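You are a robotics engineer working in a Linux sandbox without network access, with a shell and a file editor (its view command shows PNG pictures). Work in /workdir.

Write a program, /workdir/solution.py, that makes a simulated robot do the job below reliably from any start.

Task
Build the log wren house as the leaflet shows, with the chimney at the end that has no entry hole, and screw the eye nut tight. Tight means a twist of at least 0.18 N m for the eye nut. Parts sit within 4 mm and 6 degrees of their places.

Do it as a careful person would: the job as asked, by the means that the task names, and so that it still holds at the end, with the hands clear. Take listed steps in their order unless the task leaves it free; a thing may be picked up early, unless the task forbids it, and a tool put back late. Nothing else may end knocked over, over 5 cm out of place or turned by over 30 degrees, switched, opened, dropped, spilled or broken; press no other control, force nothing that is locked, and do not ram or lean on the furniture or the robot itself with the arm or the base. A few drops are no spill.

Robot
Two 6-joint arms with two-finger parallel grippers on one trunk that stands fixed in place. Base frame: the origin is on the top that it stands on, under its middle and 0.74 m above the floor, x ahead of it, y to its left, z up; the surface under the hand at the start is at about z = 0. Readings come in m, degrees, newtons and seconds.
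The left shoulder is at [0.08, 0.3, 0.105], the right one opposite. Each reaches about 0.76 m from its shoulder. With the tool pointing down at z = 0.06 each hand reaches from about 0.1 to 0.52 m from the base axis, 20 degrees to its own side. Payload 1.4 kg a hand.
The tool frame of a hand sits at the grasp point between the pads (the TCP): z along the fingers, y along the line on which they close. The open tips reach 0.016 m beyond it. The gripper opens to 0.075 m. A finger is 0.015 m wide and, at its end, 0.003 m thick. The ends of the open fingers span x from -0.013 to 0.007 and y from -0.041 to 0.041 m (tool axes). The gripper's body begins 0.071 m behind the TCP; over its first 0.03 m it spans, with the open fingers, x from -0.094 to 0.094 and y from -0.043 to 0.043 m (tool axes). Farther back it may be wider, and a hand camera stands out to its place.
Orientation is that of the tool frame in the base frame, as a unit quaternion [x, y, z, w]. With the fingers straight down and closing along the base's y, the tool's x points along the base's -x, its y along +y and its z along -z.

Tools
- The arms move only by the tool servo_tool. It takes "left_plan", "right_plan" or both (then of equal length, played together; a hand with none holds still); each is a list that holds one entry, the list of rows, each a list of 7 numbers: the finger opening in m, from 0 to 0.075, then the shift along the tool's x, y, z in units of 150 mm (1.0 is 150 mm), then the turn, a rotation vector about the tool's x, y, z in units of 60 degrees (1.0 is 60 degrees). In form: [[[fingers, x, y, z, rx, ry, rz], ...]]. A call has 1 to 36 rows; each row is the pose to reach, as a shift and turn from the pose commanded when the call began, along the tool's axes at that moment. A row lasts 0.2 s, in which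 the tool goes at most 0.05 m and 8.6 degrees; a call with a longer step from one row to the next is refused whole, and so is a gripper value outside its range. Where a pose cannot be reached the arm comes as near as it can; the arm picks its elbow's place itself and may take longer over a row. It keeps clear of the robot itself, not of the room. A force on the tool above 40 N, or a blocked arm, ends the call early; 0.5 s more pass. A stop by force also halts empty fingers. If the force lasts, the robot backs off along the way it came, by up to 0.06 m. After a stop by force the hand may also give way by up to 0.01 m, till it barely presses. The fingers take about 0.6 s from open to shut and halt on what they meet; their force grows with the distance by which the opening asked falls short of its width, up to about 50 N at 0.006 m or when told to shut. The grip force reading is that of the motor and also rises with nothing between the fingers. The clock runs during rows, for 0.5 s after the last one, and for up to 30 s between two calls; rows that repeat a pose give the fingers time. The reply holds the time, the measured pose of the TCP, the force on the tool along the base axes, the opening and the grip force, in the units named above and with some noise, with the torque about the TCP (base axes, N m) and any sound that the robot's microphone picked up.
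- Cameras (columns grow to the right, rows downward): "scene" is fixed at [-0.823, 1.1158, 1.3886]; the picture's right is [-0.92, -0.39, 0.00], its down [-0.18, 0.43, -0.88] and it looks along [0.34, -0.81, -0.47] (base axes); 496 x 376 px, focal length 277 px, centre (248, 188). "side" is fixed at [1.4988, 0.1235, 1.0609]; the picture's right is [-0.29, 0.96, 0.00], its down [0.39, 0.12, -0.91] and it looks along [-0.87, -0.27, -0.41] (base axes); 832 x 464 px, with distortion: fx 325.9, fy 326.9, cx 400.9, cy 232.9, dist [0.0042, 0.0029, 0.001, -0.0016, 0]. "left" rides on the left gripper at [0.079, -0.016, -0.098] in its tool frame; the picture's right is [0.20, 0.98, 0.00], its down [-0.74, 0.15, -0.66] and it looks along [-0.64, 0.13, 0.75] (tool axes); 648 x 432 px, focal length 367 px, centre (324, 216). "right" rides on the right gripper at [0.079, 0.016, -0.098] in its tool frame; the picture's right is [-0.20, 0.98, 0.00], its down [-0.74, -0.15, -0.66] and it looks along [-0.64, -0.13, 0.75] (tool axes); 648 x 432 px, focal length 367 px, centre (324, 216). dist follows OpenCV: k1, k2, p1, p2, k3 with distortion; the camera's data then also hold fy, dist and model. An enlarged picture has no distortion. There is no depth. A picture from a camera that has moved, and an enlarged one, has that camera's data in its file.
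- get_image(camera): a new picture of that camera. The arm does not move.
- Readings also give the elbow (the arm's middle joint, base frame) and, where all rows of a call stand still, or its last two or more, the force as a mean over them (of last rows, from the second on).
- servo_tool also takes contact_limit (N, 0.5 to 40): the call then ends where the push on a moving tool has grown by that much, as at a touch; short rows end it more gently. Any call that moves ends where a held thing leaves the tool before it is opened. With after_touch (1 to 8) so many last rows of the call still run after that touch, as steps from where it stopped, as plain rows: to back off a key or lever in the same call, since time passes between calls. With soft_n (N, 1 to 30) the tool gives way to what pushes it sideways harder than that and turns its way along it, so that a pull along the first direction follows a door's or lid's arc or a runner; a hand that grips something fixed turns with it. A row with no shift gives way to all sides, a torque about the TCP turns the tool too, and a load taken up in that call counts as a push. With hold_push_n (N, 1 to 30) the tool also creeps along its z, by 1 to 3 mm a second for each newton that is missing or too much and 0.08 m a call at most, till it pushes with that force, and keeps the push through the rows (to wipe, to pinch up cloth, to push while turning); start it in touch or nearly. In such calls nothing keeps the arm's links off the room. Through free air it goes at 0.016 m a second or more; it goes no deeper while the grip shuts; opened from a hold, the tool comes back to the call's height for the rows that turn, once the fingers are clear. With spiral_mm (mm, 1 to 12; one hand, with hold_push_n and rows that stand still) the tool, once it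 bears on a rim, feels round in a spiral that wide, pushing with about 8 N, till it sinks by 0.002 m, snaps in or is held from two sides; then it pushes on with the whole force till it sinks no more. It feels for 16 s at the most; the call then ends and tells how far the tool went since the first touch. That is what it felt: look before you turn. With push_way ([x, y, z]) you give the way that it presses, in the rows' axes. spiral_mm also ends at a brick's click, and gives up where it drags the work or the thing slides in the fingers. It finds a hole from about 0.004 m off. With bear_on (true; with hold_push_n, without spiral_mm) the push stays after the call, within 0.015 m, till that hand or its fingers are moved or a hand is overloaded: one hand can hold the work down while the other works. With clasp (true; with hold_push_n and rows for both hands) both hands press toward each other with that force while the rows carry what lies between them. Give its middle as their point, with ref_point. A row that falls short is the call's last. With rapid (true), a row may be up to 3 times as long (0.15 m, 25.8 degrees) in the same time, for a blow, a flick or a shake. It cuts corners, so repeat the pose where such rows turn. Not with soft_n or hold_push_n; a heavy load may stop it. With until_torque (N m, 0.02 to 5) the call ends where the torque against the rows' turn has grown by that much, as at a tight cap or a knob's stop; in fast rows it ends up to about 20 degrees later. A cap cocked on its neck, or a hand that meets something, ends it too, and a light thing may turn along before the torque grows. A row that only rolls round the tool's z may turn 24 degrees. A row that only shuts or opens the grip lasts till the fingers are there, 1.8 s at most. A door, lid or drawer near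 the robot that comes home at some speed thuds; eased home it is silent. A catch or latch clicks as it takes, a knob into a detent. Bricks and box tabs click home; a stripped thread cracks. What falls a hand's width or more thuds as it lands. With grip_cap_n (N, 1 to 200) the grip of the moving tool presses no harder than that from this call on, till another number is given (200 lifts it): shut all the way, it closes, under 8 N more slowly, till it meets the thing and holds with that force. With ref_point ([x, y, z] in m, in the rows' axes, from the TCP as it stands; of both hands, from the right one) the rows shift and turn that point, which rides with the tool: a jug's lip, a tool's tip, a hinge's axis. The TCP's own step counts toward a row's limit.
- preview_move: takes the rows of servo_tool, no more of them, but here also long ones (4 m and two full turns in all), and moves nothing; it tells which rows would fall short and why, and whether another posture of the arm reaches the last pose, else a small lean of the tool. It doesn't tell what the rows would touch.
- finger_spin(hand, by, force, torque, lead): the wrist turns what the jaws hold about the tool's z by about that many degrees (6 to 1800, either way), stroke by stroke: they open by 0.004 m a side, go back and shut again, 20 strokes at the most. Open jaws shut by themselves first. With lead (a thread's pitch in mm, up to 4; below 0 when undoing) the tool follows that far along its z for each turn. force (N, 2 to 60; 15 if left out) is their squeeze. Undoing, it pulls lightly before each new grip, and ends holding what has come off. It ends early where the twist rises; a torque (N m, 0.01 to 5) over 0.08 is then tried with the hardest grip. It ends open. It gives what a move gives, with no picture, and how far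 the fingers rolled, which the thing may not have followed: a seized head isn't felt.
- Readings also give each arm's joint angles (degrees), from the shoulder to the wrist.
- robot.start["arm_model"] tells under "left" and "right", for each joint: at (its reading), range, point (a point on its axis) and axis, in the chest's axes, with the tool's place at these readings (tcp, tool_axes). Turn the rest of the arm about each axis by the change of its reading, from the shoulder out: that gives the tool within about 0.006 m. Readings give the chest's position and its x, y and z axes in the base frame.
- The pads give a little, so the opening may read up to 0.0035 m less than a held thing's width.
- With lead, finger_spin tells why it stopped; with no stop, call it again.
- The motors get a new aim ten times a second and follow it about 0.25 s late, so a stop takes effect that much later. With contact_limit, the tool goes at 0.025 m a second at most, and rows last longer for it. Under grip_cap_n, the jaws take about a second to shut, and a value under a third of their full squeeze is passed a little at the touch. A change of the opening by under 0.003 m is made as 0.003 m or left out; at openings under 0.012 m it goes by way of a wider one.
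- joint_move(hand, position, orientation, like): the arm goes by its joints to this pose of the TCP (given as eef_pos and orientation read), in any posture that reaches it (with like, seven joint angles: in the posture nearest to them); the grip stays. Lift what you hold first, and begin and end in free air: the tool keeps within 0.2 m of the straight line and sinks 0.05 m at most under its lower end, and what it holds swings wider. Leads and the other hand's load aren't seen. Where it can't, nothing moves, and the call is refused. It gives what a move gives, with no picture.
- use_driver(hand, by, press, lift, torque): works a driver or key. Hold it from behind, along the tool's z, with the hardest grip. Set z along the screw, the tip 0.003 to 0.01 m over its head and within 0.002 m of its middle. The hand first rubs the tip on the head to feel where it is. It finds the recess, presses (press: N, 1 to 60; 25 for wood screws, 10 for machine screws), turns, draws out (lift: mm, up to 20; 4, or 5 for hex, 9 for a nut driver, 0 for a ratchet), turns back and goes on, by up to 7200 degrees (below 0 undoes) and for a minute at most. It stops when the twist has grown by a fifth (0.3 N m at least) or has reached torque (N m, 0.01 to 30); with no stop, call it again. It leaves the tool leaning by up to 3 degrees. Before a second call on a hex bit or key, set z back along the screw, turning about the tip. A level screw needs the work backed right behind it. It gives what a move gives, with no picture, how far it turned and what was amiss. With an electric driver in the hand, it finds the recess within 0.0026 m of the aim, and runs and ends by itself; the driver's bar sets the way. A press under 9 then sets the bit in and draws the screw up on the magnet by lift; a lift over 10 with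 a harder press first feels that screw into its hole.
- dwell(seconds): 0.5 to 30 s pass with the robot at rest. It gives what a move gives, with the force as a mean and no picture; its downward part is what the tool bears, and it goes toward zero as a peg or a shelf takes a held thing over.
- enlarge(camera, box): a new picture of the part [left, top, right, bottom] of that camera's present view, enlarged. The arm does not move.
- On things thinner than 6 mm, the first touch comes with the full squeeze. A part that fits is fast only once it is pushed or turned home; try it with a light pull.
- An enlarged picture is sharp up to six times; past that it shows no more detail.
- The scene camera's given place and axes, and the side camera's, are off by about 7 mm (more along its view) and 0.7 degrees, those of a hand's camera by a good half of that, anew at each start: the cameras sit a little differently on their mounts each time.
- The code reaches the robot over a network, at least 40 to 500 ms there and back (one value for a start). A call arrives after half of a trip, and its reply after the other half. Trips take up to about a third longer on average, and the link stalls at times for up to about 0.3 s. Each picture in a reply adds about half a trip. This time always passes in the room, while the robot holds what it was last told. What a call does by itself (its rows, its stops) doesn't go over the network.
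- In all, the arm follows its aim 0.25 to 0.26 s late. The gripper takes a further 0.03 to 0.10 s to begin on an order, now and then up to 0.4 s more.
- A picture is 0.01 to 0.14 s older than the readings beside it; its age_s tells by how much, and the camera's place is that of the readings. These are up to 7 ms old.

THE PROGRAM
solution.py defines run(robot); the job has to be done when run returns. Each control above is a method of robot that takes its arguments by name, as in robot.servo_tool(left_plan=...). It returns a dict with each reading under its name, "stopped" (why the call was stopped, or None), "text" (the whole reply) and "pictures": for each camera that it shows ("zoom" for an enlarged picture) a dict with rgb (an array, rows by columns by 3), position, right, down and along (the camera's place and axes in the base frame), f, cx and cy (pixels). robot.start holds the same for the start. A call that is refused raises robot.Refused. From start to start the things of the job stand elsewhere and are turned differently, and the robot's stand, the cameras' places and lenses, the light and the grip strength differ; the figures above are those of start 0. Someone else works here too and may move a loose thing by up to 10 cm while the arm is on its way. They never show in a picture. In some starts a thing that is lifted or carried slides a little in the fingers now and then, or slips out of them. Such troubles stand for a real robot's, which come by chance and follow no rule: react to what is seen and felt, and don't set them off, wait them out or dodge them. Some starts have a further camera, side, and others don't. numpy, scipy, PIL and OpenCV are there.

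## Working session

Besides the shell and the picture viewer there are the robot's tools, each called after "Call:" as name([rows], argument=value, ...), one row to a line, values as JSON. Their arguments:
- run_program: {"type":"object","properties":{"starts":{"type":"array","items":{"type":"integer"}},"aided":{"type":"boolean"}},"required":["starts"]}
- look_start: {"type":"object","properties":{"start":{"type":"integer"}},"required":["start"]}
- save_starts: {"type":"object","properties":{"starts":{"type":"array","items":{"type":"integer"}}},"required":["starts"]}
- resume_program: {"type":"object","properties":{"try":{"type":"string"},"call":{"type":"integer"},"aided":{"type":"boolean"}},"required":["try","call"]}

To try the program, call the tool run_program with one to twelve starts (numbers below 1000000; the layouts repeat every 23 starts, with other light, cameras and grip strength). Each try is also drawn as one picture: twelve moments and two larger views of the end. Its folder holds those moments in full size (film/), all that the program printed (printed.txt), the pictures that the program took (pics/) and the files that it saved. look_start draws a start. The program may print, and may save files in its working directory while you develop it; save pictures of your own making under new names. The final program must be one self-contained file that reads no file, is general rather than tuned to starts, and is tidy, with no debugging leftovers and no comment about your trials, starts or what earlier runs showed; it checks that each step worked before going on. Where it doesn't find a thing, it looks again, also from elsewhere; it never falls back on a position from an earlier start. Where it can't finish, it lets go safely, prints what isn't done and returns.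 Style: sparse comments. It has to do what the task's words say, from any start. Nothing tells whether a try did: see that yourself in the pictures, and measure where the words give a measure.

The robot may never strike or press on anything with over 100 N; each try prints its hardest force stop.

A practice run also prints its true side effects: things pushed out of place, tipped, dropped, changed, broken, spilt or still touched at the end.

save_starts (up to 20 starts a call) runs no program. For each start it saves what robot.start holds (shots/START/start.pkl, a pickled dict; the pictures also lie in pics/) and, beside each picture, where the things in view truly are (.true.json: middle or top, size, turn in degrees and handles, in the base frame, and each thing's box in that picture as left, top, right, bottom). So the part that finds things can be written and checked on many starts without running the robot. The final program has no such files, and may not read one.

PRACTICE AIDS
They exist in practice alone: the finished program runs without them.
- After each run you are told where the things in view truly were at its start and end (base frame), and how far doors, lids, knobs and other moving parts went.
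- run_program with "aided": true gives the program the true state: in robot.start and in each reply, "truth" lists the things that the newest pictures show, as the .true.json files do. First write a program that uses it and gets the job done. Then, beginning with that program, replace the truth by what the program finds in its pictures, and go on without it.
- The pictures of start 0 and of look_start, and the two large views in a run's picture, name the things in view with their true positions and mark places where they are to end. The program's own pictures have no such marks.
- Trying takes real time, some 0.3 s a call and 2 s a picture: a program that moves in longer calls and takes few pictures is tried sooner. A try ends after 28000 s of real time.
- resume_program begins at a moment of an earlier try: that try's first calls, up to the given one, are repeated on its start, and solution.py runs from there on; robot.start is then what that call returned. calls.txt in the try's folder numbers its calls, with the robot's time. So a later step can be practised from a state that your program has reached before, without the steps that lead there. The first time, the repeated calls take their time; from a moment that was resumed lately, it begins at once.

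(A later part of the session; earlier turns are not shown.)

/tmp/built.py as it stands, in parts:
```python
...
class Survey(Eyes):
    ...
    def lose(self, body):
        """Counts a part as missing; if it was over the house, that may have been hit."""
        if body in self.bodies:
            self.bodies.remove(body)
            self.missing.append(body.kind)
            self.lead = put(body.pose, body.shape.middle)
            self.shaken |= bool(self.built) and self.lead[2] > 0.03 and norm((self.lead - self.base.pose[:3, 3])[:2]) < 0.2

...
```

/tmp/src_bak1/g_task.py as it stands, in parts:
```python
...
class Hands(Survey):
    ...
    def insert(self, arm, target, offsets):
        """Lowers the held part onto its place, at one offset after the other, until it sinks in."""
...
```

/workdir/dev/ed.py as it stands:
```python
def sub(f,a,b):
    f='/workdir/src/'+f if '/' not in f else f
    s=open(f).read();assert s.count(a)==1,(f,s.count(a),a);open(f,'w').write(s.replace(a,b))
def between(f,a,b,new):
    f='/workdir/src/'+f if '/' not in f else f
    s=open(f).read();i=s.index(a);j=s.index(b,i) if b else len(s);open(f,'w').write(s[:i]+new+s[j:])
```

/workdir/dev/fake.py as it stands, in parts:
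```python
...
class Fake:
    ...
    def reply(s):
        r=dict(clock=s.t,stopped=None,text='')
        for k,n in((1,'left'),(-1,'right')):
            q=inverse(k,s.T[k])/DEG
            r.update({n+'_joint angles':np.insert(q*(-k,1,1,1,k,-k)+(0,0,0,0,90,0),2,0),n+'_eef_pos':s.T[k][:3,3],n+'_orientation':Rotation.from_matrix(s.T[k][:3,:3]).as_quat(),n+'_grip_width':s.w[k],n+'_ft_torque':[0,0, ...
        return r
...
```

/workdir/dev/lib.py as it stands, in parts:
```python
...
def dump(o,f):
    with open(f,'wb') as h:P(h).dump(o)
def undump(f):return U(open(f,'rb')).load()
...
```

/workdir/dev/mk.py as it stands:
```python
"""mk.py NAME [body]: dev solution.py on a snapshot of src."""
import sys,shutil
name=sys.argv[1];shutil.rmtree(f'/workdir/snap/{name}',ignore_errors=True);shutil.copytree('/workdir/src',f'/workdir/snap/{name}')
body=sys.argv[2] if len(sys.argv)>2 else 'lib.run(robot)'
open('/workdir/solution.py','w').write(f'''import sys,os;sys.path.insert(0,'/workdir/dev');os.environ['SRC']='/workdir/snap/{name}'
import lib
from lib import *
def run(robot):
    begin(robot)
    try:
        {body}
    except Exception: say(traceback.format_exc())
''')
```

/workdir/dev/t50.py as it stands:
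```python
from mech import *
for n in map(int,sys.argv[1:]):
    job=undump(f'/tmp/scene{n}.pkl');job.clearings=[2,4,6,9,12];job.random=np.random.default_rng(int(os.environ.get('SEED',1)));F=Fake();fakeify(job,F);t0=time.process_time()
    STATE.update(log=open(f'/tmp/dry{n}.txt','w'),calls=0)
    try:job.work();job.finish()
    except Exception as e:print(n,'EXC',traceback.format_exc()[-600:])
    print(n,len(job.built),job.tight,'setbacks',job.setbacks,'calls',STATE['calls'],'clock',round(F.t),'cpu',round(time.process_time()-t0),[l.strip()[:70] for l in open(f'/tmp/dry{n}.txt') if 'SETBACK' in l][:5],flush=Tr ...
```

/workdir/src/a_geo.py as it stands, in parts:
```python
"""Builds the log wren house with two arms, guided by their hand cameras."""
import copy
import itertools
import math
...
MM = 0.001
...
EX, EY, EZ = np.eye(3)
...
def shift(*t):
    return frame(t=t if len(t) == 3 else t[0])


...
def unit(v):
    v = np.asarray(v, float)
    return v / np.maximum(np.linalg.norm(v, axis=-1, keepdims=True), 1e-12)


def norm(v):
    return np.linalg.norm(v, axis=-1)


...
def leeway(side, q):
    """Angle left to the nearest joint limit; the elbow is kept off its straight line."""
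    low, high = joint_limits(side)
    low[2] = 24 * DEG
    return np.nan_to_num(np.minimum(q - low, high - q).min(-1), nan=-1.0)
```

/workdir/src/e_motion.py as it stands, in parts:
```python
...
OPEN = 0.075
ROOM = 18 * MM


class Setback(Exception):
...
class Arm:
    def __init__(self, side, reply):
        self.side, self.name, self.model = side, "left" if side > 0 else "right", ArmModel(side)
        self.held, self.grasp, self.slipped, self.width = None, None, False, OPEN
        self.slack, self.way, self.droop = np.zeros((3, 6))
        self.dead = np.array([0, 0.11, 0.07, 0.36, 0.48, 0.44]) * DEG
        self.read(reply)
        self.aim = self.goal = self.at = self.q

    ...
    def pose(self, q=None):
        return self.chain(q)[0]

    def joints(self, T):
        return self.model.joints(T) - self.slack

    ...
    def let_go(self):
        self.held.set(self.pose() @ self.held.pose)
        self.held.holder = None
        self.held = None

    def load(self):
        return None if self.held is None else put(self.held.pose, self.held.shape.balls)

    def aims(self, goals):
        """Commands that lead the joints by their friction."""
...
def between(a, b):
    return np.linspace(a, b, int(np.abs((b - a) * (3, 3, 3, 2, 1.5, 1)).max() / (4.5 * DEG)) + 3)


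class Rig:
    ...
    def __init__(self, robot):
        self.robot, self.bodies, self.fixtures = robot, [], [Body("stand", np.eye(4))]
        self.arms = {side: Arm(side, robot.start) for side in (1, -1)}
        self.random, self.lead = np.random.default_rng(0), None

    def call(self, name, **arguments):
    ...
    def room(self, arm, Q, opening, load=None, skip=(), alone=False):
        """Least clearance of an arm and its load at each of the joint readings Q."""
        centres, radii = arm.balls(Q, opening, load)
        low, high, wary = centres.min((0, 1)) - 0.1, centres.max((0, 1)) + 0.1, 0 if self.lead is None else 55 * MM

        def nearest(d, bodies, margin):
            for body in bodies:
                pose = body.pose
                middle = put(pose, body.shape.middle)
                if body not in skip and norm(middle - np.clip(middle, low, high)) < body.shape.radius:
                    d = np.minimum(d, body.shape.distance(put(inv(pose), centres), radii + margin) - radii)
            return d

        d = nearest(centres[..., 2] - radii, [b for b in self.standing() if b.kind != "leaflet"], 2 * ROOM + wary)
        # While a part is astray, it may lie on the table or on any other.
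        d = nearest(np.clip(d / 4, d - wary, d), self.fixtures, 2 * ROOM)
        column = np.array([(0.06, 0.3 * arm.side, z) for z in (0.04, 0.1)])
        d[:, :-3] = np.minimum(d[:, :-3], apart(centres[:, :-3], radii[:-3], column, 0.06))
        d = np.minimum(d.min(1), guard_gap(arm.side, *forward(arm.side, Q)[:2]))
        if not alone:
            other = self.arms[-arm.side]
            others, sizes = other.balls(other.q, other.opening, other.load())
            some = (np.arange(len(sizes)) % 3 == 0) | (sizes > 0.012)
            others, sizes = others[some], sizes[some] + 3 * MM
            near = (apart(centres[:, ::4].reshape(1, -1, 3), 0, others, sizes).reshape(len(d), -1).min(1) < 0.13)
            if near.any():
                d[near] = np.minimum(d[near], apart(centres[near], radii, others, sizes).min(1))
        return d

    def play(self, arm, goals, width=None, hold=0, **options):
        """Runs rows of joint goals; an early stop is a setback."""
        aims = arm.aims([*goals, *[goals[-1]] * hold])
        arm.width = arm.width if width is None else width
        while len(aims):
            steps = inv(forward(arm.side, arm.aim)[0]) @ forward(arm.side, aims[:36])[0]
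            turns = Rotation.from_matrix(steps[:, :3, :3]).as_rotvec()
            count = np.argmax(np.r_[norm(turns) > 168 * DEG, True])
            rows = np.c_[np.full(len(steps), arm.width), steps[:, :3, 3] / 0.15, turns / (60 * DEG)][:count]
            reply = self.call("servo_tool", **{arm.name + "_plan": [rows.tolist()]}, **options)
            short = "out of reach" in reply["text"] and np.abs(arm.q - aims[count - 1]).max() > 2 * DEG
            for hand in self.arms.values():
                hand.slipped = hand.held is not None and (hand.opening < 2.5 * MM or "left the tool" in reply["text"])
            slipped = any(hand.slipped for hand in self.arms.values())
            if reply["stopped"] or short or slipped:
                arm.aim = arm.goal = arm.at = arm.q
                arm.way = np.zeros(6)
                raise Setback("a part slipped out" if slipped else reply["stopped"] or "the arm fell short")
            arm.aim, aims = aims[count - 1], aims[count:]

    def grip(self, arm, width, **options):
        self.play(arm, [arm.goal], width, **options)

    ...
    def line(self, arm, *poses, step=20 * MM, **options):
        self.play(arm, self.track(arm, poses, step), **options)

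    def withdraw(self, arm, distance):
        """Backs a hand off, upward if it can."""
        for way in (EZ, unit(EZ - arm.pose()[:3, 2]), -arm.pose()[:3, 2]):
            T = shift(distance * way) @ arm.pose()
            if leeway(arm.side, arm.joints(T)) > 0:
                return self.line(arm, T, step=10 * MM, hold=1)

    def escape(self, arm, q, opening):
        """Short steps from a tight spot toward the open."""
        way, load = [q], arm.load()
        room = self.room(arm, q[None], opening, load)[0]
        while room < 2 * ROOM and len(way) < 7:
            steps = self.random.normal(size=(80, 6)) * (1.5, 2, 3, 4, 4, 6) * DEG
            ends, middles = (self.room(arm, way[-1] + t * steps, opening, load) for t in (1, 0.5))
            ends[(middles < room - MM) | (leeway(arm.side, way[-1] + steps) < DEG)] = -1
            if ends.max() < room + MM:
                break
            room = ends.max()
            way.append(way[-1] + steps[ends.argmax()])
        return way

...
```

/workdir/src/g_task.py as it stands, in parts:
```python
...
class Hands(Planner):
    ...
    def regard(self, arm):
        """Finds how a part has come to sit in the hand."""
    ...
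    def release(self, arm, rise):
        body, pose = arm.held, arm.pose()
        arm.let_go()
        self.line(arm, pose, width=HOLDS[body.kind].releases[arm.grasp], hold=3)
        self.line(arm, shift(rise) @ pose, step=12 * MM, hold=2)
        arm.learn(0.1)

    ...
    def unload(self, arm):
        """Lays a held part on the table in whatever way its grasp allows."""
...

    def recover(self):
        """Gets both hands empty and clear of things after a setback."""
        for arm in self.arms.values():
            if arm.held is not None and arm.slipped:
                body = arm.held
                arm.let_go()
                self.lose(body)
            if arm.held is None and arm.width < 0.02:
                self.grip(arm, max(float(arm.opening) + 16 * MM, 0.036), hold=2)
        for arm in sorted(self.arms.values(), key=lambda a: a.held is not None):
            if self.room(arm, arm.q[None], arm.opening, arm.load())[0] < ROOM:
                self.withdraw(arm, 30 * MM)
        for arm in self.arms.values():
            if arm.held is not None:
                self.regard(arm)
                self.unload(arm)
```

```bash
cd /workdir; ls runs | tail -20; grep -n -E "SETBACK|STOPPED|TEXT|PLAN|DETOUR" runs/033_start24/log.txt | tail -32 | cut -c1-260; grep -n -E "SETBACK|STOPPED|TEXT" runs/033_start28/log.txt | tail -12 | cut -c1-260
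```

```text
029_start2
030_start2
031_start2
032_start2
033_start24
033_start26
033_start28
033_start29
033_start31
033_start32
034_start0
035_start0
036_start34
036_start35
036_start37
036_start38
036_start39
036_start40
036_start41
036_start42
131:[155 282s] PLAN 4 log [ 0.33 -0.16  0.01] right [11.  0.  7.] lean 0.00 roll 0.00 [278.65  23.78  51.04] [ 58.49  32.86  76.93  69.55   1.15 -26.86]
145:[181 322s] PLAN 5 log [0.27 0.21 0.01] left [11.  0.  7.] lean 0.00 roll 0.00 [389.17  24.31  51.03] [-43.59  39.99  64.8   72.62  -0.92  44.14]
166:[216 378s] DETOUR 6 nut [0.19 0.01 0.01] left [0.   9.69 7.15] lean 69.00 roll 0.00 [ 184.18 -202.47   12.5 ] [-77.44  32.88  87.93  21.64   0.85  -5.72]
175:[236 414s] PLAN 6 log [0.43 0.22 0.01] left [11.  0.  7.] lean 0.00 roll 0.00 [334.17  78.56  62.51] [-36.07  22.19  89.91  65.51  -0.97 -39.22]
189:[260 454s] PLAN 7 log [ 0.38 -0.16  0.01] right [-11.   0.   7.] lean 0.00 roll 0.00 [334.32 -31.21  62.53] [41.12 30.31 78.47 70.67  1.12 44.81]
203:[286 494s] PLAN 8 log [0.48 0.24 0.01] left [11.  0.  7.] lean 0.00 roll 0.00 [277.88  22.8   74.01] [-55.64  22.12  86.98  68.22  -1.05  32.07]
217:[312 534s] PLAN 9 log [ 0.43 -0.2   0.01] right [-13.45   0.     6.92] lean 20.00 roll 0.00 [388.22  24.95  73.99] [ 41.94  34.06  69.24  62.18  15.95 -41.78]
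231:[338 577s] PLAN 10 log [ 0.48 -0.21  0.01] right [12.23 -0.    7.07] lean 10.00 roll 0.00 [333.4  -30.66  85.49] [44.22 22.27 83.99 65.85 -5.86 48.56]
245:[362 610s] PLAN 11 log [0.15 0.24 0.01] right [-14.63   0.     6.56] lean 30.00 roll 0.00 [333.19  79.3   85.48] [ 60.67  31.67  71.64  60.07 -24.83  62.1 ]
247:[369 628s]   TEXT right hand out of reach, approached as far as the arm can: row 4 (row 4: the arm would meet the other arm; short by 0.009 m and 0.0 degrees)
248:[369 628s] SETBACK the arm fell short
249:[370 629s]   TEXT left hand out of reach, approached as far as the arm can: row 3 (row 3: the arm would meet the other arm; short by 0.009 m and 0.0 degrees)
250:[370 629s] SETBACK the arm fell short
251:[371 630s]   TEXT left hand out of reach, approached as far as the arm can: row 1 (row 1: the arm would meet the other arm; short by 0.004 m and 0.0 degrees)
252:[371 630s] SETBACK the arm fell short
253:[372 631s]   TEXT left hand out of reach, approached as far as the arm can: row 1 (row 1: the arm would meet the other arm; short by 0.004 m and 0.0 degrees)
254:[372 631s] SETBACK the arm fell short
255:[373 632s]   TEXT left hand out of reach, approached as far as the arm can: row 1 (row 1: the arm would meet the other arm; short by 0.004 m and 0.0 degrees)
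256:[373 632s] SETBACK the arm fell short
257:[374 632s]   TEXT left hand out of reach, approached as far as the arm can: row 1 (row 1: the arm would meet the other arm; short by 0.004 m and 0.0 degrees)
258:[374 632s] SETBACK the arm fell short
259:[375 633s]   TEXT left hand out of reach, approached as far as the arm can: row 1 (row 1: the arm would meet the other arm; short by 0.005 m and 0.0 degrees)
260:[375 633s] SETBACK the arm fell short
261:[376 634s]   TEXT left hand out of reach, approached as far as the arm can: row 1 (row 1: the arm would meet the other arm; short by 0.005 m and 0.0 degrees)
262:[376 634s] SETBACK the arm fell short
263:[377 635s]   TEXT left hand out of reach, approached as far as the arm can: row 1 (row 1: the arm would meet the other arm; short by 0.004 m and 0.0 degrees)
264:[377 635s] SETBACK the arm fell short
265:[378 636s]   TEXT left hand out of reach, approached as far as the arm can: row 1 (row 1: the arm would meet the other arm; short by 0.005 m and 0.0 degrees)
266:[378 636s] SETBACK the arm fell short
267:[379 636s]   TEXT left hand out of reach, approached as far as the arm can: row 1 (row 1: the arm would meet the other arm; short by 0.005 m and 0.0 degrees)
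268:[379 636s] SETBACK the arm fell short
269:[380 637s]   TEXT left hand out of reach, approached as far as the arm can: row 1 (row 1: the arm would meet the other arm; short by 0.004 m and 0.0 degrees)
338:[503 1032s]   TEXT right hand out of reach, approached as far as the arm can: row 2 (row 2: the arm would meet the robot's body; short by 0.003 m and 0.0 degrees)
353:[520 1062s] SETBACK no grasp takes the nut to its place
355:[521 1066s] SETBACK no grasp takes the nut to its place
357:[521 1066s] SETBACK no grasp takes the nut to its place
359:[521 1066s] SETBACK no grasp takes the nut to its place
361:[521 1066s] SETBACK no grasp takes the nut to its place
363:[521 1066s] SETBACK no grasp takes the nut to its place
365:[521 1066s] SETBACK no grasp takes the nut to its place
367:[521 1066s] SETBACK no grasp takes the nut to its place
369:[521 1066s] SETBACK no grasp takes the nut to its place
371:[521 1066s] SETBACK no grasp takes the nut to its place
373:[521 1066s] SETBACK no grasp takes the nut to its place
```

```bash
cd /workdir; python - <<'EOF'
import sys;sys.path.insert(0,'dev')
from ed import *
f='e_motion.py'
sub(f,"""        self.held, self.grasp, self.slipped, self.width = None, None, False, OPEN
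""","""        self.held, self.grasp, self.slipped, self.width, self.barred = None, None, False, OPEN, []
""")
sub(f,"""        self.random, self.lead = np.random.default_rng(0), None
""","""        self.random, self.lead, self.mover = np.random.default_rng(0), None, None
""")
sub(f,"""        if not alone:
""","""        for q in arm.barred:
            d = np.minimum(d, norm((Q - q) * LEVERS) - 12 * MM)
        if not alone:
""")
sub(f,"""ROOM = 18 * MM
""","""ROOM = 18 * MM
LEVERS = np.array([0.3, 0.3, 0.3, 0.15, 0.15, 0.07])
""")
sub(f,"""        arm.width = arm.width if width is None else width
""","""        arm.width, self.mover = arm.width if width is None else width, arm
""")
sub(f,"""            if reply["stopped"] or short or slipped:
""","""            if short:
                arm.barred.append(aims[min(norm((aims[:count] - arm.q) * LEVERS).argmin() + 1, count - 1)])
            if reply["stopped"] or short or slipped:
""")
between(f,"    def withdraw(","    def escape(",'''    def withdraw(self, arm, distance):
        """Backs a hand off, upward if it can."""
        back = -arm.pose()[:3, 2]
        for way in (EZ, unit(EZ + back), back):
            T = shift(distance * way) @ arm.pose()
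            if leeway(arm.side, arm.joints(T)) > 0 and not arm.slipped:
                with contextlib.suppress(Setback):
                    return self.line(arm, T, step=10 * MM, hold=1)

''')
sub('a_geo.py','import copy\n','import contextlib\nimport copy\n')
between('g_task.py','    def recover(self):',None,'''    def recover(self):
        """Gets both hands empty and clear of things after a setback."""
        for arm in sorted(self.arms.values(), key=lambda a: a is not self.mover):
            if arm.held is not None and arm.slipped:
                self.lose(arm.let_go())
            if arm.held is None and arm.width < 0.02:
                self.grip(arm, max(float(arm.opening) + 16 * MM, 0.036), hold=2)
            if self.room(arm, arm.q[None], arm.opening, arm.load())[0] < ROOM:
                self.withdraw(arm, 30 * MM)
        for arm in self.arms.values():
            if arm.held is not None:
                self.regard(arm)
                self.unload(arm)
''')
sub(f,'''        self.held.set(self.pose() @ self.held.pose)
        self.held.holder = None
        self.held = None
''','''        body, self.held, self.slipped = self.held, None, False
        body.set(self.pose() @ body.pose)
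        body.holder = None
        return body
''')
sub('g_task.py','''        body, pose = arm.held, arm.pose()
        arm.let_go()
''','''        body, pose = arm.let_go(), arm.pose()
''')
EOF
grep -l "slipped out" runs/*/log.txt | while read f; do echo == $f; grep -B4 -A3 "slipped out" $f | cut -c1-170; done | head -120
```

```text
== runs/033_start26/log.txt
[437 820s] PLAN 14 roof [ 0.27  0.43 -0.  ] left [ 1.  0. 23.] lean 0.00 roll 0.00 [335.53 125.04 119.83] [-11.72   8.69  98.8   62.86 -36.07 -11.72]
[441 829s]  fit roof 0.88 d=[ 0.36 -0.58 -0.01] [-0.05 -0.04 -0.28] |
[445 836s] grip roof 12.90 [-0.16 -1.01  0.61]
[446 838s] STOPPED servo_tool stopped in row 6 (left hand): the held thing left the tool; the commanded pose is now the measured one
[446 838s] SETBACK a part slipped out
[446 838s] LOST roof [271.68 431.49  42.98]
[452 846s]  fit |
[455 852s]  fit chimney 0.52 d=[0.16 0.   0.19] [-0.    3.37  0.  ] |
== runs/033_start32/log.txt
[540 1048s]  fit ridge 0.86 d=[-0.22 -0.71 -0.09] [-0.    0.13 -0.52] |
[544 1056s] grip ridge 41.40 [-1.27 -0.74  0.33]
[546 1058s]  fit ridge 0.76 d=[0. 0. 0.] [0. 0. 0.] |
[550 1067s] STOPPED servo_tool stopped in row 5 (right hand): the held thing left the tool; the commanded pose is now the measured one
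[550 1067s] SETBACK a part slipped out
[550 1067s] LOST ridge [ 320.37 -144.57  141.49]
[556 1077s]  fit |
[560 1087s]  fit chimney 0.64 d=[-0.82 -0.48  0.01] [ 0.   -0.   -1.99] nut 0.62 d=[ 0.11 -0.04 -0.15] [ 0.33  0.62 -0.44] |
== runs/034_start0/log.txt
  File "/workdir/snap/a34/e_motion.py", line 271, in travel
    self.play(arm, [q for a, b in zip(corners, corners[1:]) for q in paced(arm.side, between(a, b), 40 * MM)], hold=2)
    ~~~~~~~~~^^^^^^^^^^^^^^^^^^^^^^^^^^^^^^^^^^^^^^^^^^^^^^^^^^^^^^^^^^^^^^^^^^^^^^^^^^^^^^^^^^^^^^^^^^^^^^^^^^^^^^^^^
  File "/workdir/snap/a34/e_motion.py", line 173, in play
    raise Setback("a part slipped out" if slipped else reply["stopped"] or "the arm fell short")
lib.Setback: the arm fell short
```

```bash
cd /workdir; python - <<'EOF'
import sys;sys.path.insert(0,'dev')
from ed import *
sub('g_task.py','''        for arm in sorted(self.arms.values(), key=lambda a: a is not self.mover):
            if arm.held is not None and arm.slipped:
                self.lose(arm.let_go())
''','''        for arm in self.arms.values():
            if arm.slipped:
                self.lose(arm.let_go())
        for arm in sorted(self.arms.values(), key=lambda a: a is not self.mover):
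''')
EOF
cd dev; python - <<'EOF'
from lib import *
for n in range(20):
    job=undump(f'/tmp/scene{n}.pkl');job.mover=None;job.clearings=[2,4,6,9,12]
    for a in job.arms.values():a.barred=[]
    dump(job,f'/tmp/scene{n}.pkl')
EOF
python t50.py 4; cd ..; python dev/mk.py a37
```

```text
4 19 True setbacks 0 calls 589 clock 1102 cpu 51 []
```

Call:
run_program(starts=[49,51,63,65,54,48])

```text
start 49: the program ran to its end; ended at 1580 s after 752 calls; force stops 0; side effects: none; picture: runs/037_start49/film.png
truly, at the start (base frame, m): notched log middle [0.19, 0.244, 0.011], turned -98.0 degrees; notched log middle [0.28, 0.257, 0.011], turned -89.0 degrees; notched log middle [0.323, 0.258, 0.011], turned -87.0 degrees; notched log middle [0.384, 0.268, 0.011], turned -87.0 degrees; notched log middle [0.159, -0.117, 0.011], turned -9.0 degrees; notched log middle [0.545, 0.198, 0.011], turned -91.0 degrees; notched log middle [0.479, 0.307, 0.011], turned -100.0 degrees; notched log middle [0.28, -0.109, 0.011], turned -99.0 degrees; notched log middle [0.481, -0.158, 0.011], turned -98.0 degrees; notched log middle [0.33, -0.119, 0.011], turned -91.0 degrees; notched log middle [0.388, -0.11, 0.011], turned -89.0 degrees; notched log middle [0.43, -0.123, 0.011], turned -90.0 degrees; entry gable middle [0.491, 0.45, 0.035], turned 13.0 degrees; plain gable middle [0.457, 0.085, 0.035], turned 83.0 degrees; roof board middle [0.271, 0.43, 0.011], turned -94.0 degrees; roof board middle [0.319, -0.28, 0.011], turned -93.0 degrees
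truly, at the end (base frame, m): notched log middle [0.388, 0.074, 0.05], turned -91.0 degrees; notched log middle [0.335, 0.13, 0.039], turned -1.0 degrees; notched log middle [0.279, 0.077, 0.05], turned -91.0 degrees; notched log middle [0.335, 0.13, 0.062], turned -1.0 degrees; notched log middle [0.389, 0.074, 0.027], turned -91.0 degrees; notched log middle [0.334, 0.13, 0.085], turned 179.0 degrees; notched log middle [0.332, 0.021, 0.062], turned 179.0 degrees; notched log middle [0.279, 0.076, 0.073], turned -91.0 degrees; notched log middle [0.333, 0.021, 0.084], turned 179.0 degrees; notched log middle [0.333, 0.02, 0.039], turned 179.0 degrees; notched log middle [0.279, 0.076, 0.027], turned -91.0 degrees; notched log middle [0.388, 0.074, 0.073], turned -92.0 degrees; entry gable middle [0.28, 0.076, 0.119], turned -91.0 degrees; plain gable middle [0.388, 0.076, 0.119], turned 89.0 degrees; roof board middle [0.335, 0.132, 0.128], turned -90.0 degrees; roof board middle [0.333, 0.02, 0.128], turned -90.0 degrees
The house is built and the eye nut is tight.

start 51: the program ran to its end; ended at 1898 s after 937 calls; force stops 0; side effects: none; picture: runs/037_start51/film.png
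truly, at the start (base frame, m): notched log middle [0.124, 0.108, 0.011], turned 11.0 degrees; notched log middle [0.253, 0.114, 0.011], turned -83.0 degrees; notched log middle [0.32, 0.123, 0.011], turned -90.0 degrees; notched log middle [0.372, 0.111, 0.011], turned -96.0 degrees; notched log middle [0.194, -0.229, 0.011], turned 80.0 degrees; notched log middle [0.43, 0.121, 0.011], turned -91.0 degrees; notched log middle [0.471, 0.112, 0.011], turned -90.0 degrees; notched log middle [0.262, -0.295, 0.011], turned -97.0 degrees; notched log middle [0.476, -0.27, 0.011], turned -97.0 degrees; notched log middle [0.322, -0.257, 0.011], turned -98.0 degrees; notched log middle [0.388, -0.292, 0.011], turned -91.0 degrees; notched log middle [0.43, -0.273, 0.011], turned -90.0 degrees; entry gable middle [0.607, 0.232, 0.035], turned -50.0 degrees; plain gable middle [0.5, -0.089, 0.035], turned 98.0 degrees; roof board middle [0.298, 0.285, 0.011], turned -86.0 degrees; roof board middle [0.318, -0.447, 0.011], turned -89.0 degrees
truly, at the end (base frame, m): notched log middle [0.28, -0.074, 0.027], turned 90.0 degrees; notched log middle [0.337, -0.02, 0.062], turned -1.0 degrees; notched log middle [0.281, -0.073, 0.073], turned -91.0 degrees; notched log middle [0.336, -0.019, 0.085], turned 0.0 degrees; notched log middle [0.391, -0.076, 0.027], turned 89.0 degrees; notched log middle [0.391, -0.075, 0.073], turned -90.0 degrees; notched log middle [0.336, -0.129, 0.084], turned 0.0 degrees; notched log middle [0.335, -0.13, 0.039], turned -1.0 degrees; notched log middle [0.335, -0.13, 0.062], turned 179.0 degrees; notched log middle [0.281, -0.075, 0.05], turned -91.0 degrees; notched log middle [0.337, -0.021, 0.039], turned 179.0 degrees; notched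 log middle [0.39, -0.076, 0.05], turned 89.0 degrees; entry gable middle [0.282, -0.074, 0.119], turned -90.0 degrees; plain gable middle [0.392, -0.073, 0.119], turned 91.0 degrees; roof board middle [0.336, -0.018, 0.128], turned -89.0 degrees; roof board middle [0.338, -0.129, 0.127], turned -89.0 degrees
The house is built and the eye nut is tight.

start 63: the program ran to its end; ended at 1475 s after 794 calls; force stops 0; side effects: none; picture: runs/037_start63/film.png
truly, at the start (base frame, m): notched log middle [0.133, 0.18, 0.011], turned -93.0 degrees; notched log middle [0.221, 0.19, 0.011], turned -76.0 degrees; notched log middle [0.281, 0.173, 0.011], turned -87.0 degrees; notched log middle [0.329, 0.158, 0.011], turned -86.0 degrees; notched log middle [0.074, -0.123, 0.011], turned 39.0 degrees; notched log middle [0.386, 0.169, 0.011], turned -93.0 degrees; notched log middle [0.461, 0.17, 0.011], turned -73.0 degrees; notched log middle [0.209, -0.214, 0.011], turned -87.0 degrees; notched log middle [0.46, -0.192, 0.011], turned -85.0 degrees; notched log middle [0.284, -0.215, 0.011], turned -92.0 degrees; notched log middle [0.336, -0.223, 0.011], turned -85.0 degrees; notched log middle [0.398, -0.241, 0.011], turned -81.0 degrees; entry gable middle [0.568, 0.26, 0.035], turned 65.0 degrees; plain gable middle [0.471, -0.005, 0.035], turned -91.0 degrees; roof board middle [0.381, 0.335, 0.011], turned -82.0 degrees; roof board middle [0.261, -0.374, 0.011], turned -89.0 degrees
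truly, at the end (base frame, m): notched log middle [0.287, -0.081, 0.084], turned -180.0 degrees; notched log middle [0.285, 0.03, 0.039], turned -1.0 degrees; notched log middle [0.23, -0.025, 0.05], turned -91.0 degrees; notched log middle [0.342, -0.026, 0.073], turned -90.0 degrees; notched log middle [0.23, -0.024, 0.027], turned 89.0 degrees; notched log middle [0.286, 0.029, 0.062], turned -1.0 degrees; notched log middle [0.287, 0.029, 0.084], turned 0.0 degrees; notched log middle [0.34, -0.026, 0.027], turned -91.0 degrees; notched log middle [0.232, -0.026, 0.073], turned -90.0 degrees; notched log middle [0.283, -0.08, 0.039], turned 179.0 degrees; notched log middle [0.285, -0.081, 0.062], turned 179.0 degrees; notched log middle [0.34, -0.027, 0.05], turned 89.0 degrees; entry gable middle [0.232, -0.025, 0.119], turned -90.0 degrees; plain gable middle [0.341, -0.024, 0.119], turned -90.0 degrees; roof board middle [0.286, 0.031, 0.128], turned -89.0 degrees; roof board middle [0.287, -0.08, 0.127], turned -90.0 degrees
The house is built and the eye nut is tight.

start 65: the program ran to its end; ended at 1637 s after 769 calls; force stops 0; side effects: none; picture: runs/037_start65/film.png
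truly, at the start (base frame, m): notched log middle [0.162, 0.171, 0.011], turned -77.0 degrees; notched log middle [0.224, 0.178, 0.011], turned -86.0 degrees; notched log middle [0.307, 0.18, 0.011], turned -76.0 degrees; notched log middle [0.368, 0.169, 0.011], turned -91.0 degrees; notched log middle [0.174, -0.171, 0.011], turned -53.0 degrees; notched log middle [0.418, 0.225, 0.011], turned -81.0 degrees; notched log middle [0.486, 0.074, 0.011], turned -93.0 degrees; notched log middle [0.275, -0.214, 0.011], turned -91.0 degrees; notched log middle [0.474, -0.192, 0.011], turned -89.0 degrees; notched log middle [0.33, -0.219, 0.011], turned -91.0 degrees; notched log middle [0.38, -0.22, 0.011], turned -89.0 degrees; notched log middle [0.428, -0.21, 0.011], turned -85.0 degrees; entry gable middle [0.618, 0.288, 0.035], turned -176.0 degrees; plain gable middle [0.526, -0.222, 0.035], turned -91.0 degrees; roof board middle [0.272, 0.344, 0.011], turned -88.0 degrees; roof board middle [0.25, -0.39, 0.011], turned 101.0 degrees
truly, at the end (base frame, m): notched log middle [0.279, -0.022, 0.027], turned -92.0 degrees; notched log middle [0.336, 0.03, 0.061], turned -2.0 degrees; notched log middle [0.335, 0.031, 0.039], turned -2.0 degrees; notched log middle [0.279, -0.024, 0.073], turned -92.0 degrees; notched log middle [0.279, -0.022, 0.05], turned -92.0 degrees; notched log middle [0.337, 0.03, 0.084], turned -2.0 degrees; notched log middle [0.389, -0.027, 0.027], turned -92.0 degrees; notched log middle [0.389, -0.027, 0.073], turned -92.0 degrees; notched log middle [0.332, -0.08, 0.062], turned 178.0 degrees; notched log middle [0.388, -0.027, 0.05], turned -92.0 degrees; notched log middle [0.332, -0.079, 0.039], turned 178.0 degrees; entry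 gable middle [0.28, -0.022, 0.119], turned 88.0 degrees; plain gable middle [0.39, -0.026, 0.119], turned -92.0 degrees; roof board middle [0.338, 0.032, 0.127], turned -92.0 degrees; roof board middle [0.333, -0.079, 0.128], turned 88.0 degrees; ridge cap middle [0.336, -0.024, 0.165], turned -92.0 degrees
The house is built and the eye nut is tight.

start 54: the program ran to its end; ended at 7035 s after 2793 calls; force stops 6, the hardest at 53 N; side effects: none; picture: runs/037_start54/film.png
truly, at the start (base frame, m): notched log middle [0.199, 0.213, 0.011], turned 117.0 degrees; notched log middle [0.283, 0.223, 0.011], turned -87.0 degrees; notched log middle [0.34, 0.213, 0.011], turned -87.0 degrees; notched log middle [0.385, 0.236, 0.011], turned -90.0 degrees; notched log middle [0.179, -0.159, 0.011], turned 128.0 degrees; notched log middle [0.432, 0.238, 0.011], turned -89.0 degrees; notched log middle [0.528, 0.197, 0.011], turned -91.0 degrees; notched log middle [0.28, -0.171, 0.011], turned -82.0 degrees; notched log middle [0.497, -0.205, 0.011], turned -113.0 degrees; notched log middle [0.33, -0.169, 0.011], turned -91.0 degrees; notched log middle [0.382, -0.168, 0.011], turned -84.0 degrees; notched log middle [0.43, -0.173, 0.011], turned -90.0 degrees; entry gable middle [0.586, 0.368, 0.035], turned 98.0 degrees; plain gable middle [0.515, 0.031, 0.035], turned -48.0 degrees; roof board middle [0.275, 0.387, 0.011], turned -90.0 degrees; roof board middle [0.295, -0.321, 0.011], turned -90.0 degrees
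truly, at the end (base frame, m): notched log middle [0.388, 0.025, 0.028], turned 90.0 degrees; notched log middle [0.332, 0.081, 0.039], turned -1.0 degrees; notched log middle [0.278, 0.026, 0.028], turned -90.0 degrees; notched log middle [0.261, -0.313, 0.011], turned 166.0 degrees; notched log middle [0.205, 0.33, 0.011], turned -52.0 degrees; notched log middle [0.387, 0.024, 0.051], turned -90.0 degrees; notched log middle [0.245, -0.181, 0.011], turned 41.0 degrees; notched log middle [0.332, -0.03, 0.039], turned 180.0 degrees; notched log middle [0.316, -0.118, 0.011], turned -33.0 degrees; notched log middle [0.123, -0.121, 0.011], turned -49.0 degrees; notched log middle [0.326, -0.012, 0.056], turned 164.0 degrees; notched log middle [0.498, 0.27, 0.011], turned 107.0 degrees; entry gable middle [0.284, -0.201, 0.035], turned 31.0 degrees; plain gable middle [0.169, 0.183, 0.035], turned -124.0 degrees; roof board middle [0.379, 0.219, 0.011], turned -147.0 degrees; roof board middle [0.407, -0.22, 0.011], turned -36.0 degrees
Stopped: the arm fell short
Not done: the walls, the gables, the roof boards, the ridge, the chimney, the eye nut, tightening the eye nut

start 48: the program ran to its end; ended at 2536 s after 1333 calls; force stops 0; side effects: none; picture: runs/037_start48/film.png
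truly, at the start (base frame, m): notched log middle [0.163, 0.134, 0.011], turned 90.0 degrees; notched log middle [0.207, 0.133, 0.011], turned -86.0 degrees; notched log middle [0.28, 0.175, 0.011], turned -109.0 degrees; notched log middle [0.353, 0.168, 0.011], turned -89.0 degrees; notched log middle [0.099, -0.14, 0.011], turned -20.0 degrees; notched log middle [0.419, 0.16, 0.011], turned -96.0 degrees; notched log middle [0.516, 0.02, 0.011], turned 96.0 degrees; notched log middle [0.207, -0.283, 0.011], turned 81.0 degrees; notched log middle [0.494, -0.161, 0.011], turned -101.0 degrees; notched log middle [0.308, -0.215, 0.011], turned -90.0 degrees; notched log middle [0.374, -0.207, 0.011], turned -94.0 degrees; notched log middle [0.421, -0.223, 0.011], turned -88.0 degrees; entry gable middle [0.528, 0.283, 0.035], turned 64.0 degrees; plain gable middle [0.588, 0.103, 0.035], turned 78.0 degrees; roof board middle [0.373, 0.326, 0.011], turned -90.0 degrees; roof board middle [0.385, -0.387, 0.011], turned -86.0 degrees
truly, at the end (base frame, m): notched log middle [0.334, 0.03, 0.085], turned 179.0 degrees; notched log middle [0.335, 0.029, 0.039], turned -2.0 degrees; notched log middle [0.334, 0.029, 0.062], turned -1.0 degrees; notched log middle [0.278, -0.024, 0.05], turned -91.0 degrees; notched log middle [0.279, -0.023, 0.027], turned 88.0 degrees; notched log middle [0.388, -0.027, 0.05], turned -91.0 degrees; notched log middle [0.333, -0.079, 0.084], turned 179.0 degrees; notched log middle [0.389, -0.027, 0.027], turned 88.0 degrees; notched log middle [0.388, -0.027, 0.073], turned -91.0 degrees; notched log middle [0.331, -0.081, 0.062], turned -1.0 degrees; notched log middle [0.332, -0.08, 0.039], turned 178.0 degrees; notched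 log middle [0.278, -0.024, 0.073], turned -91.0 degrees; entry gable middle [0.279, -0.023, 0.119], turned -91.0 degrees; plain gable middle [0.389, -0.025, 0.119], turned 89.0 degrees; roof board middle [0.336, 0.032, 0.128], turned -91.0 degrees; roof board middle [0.333, -0.079, 0.128], turned -91.0 degrees
The house is built and the eye nut is tight.
```

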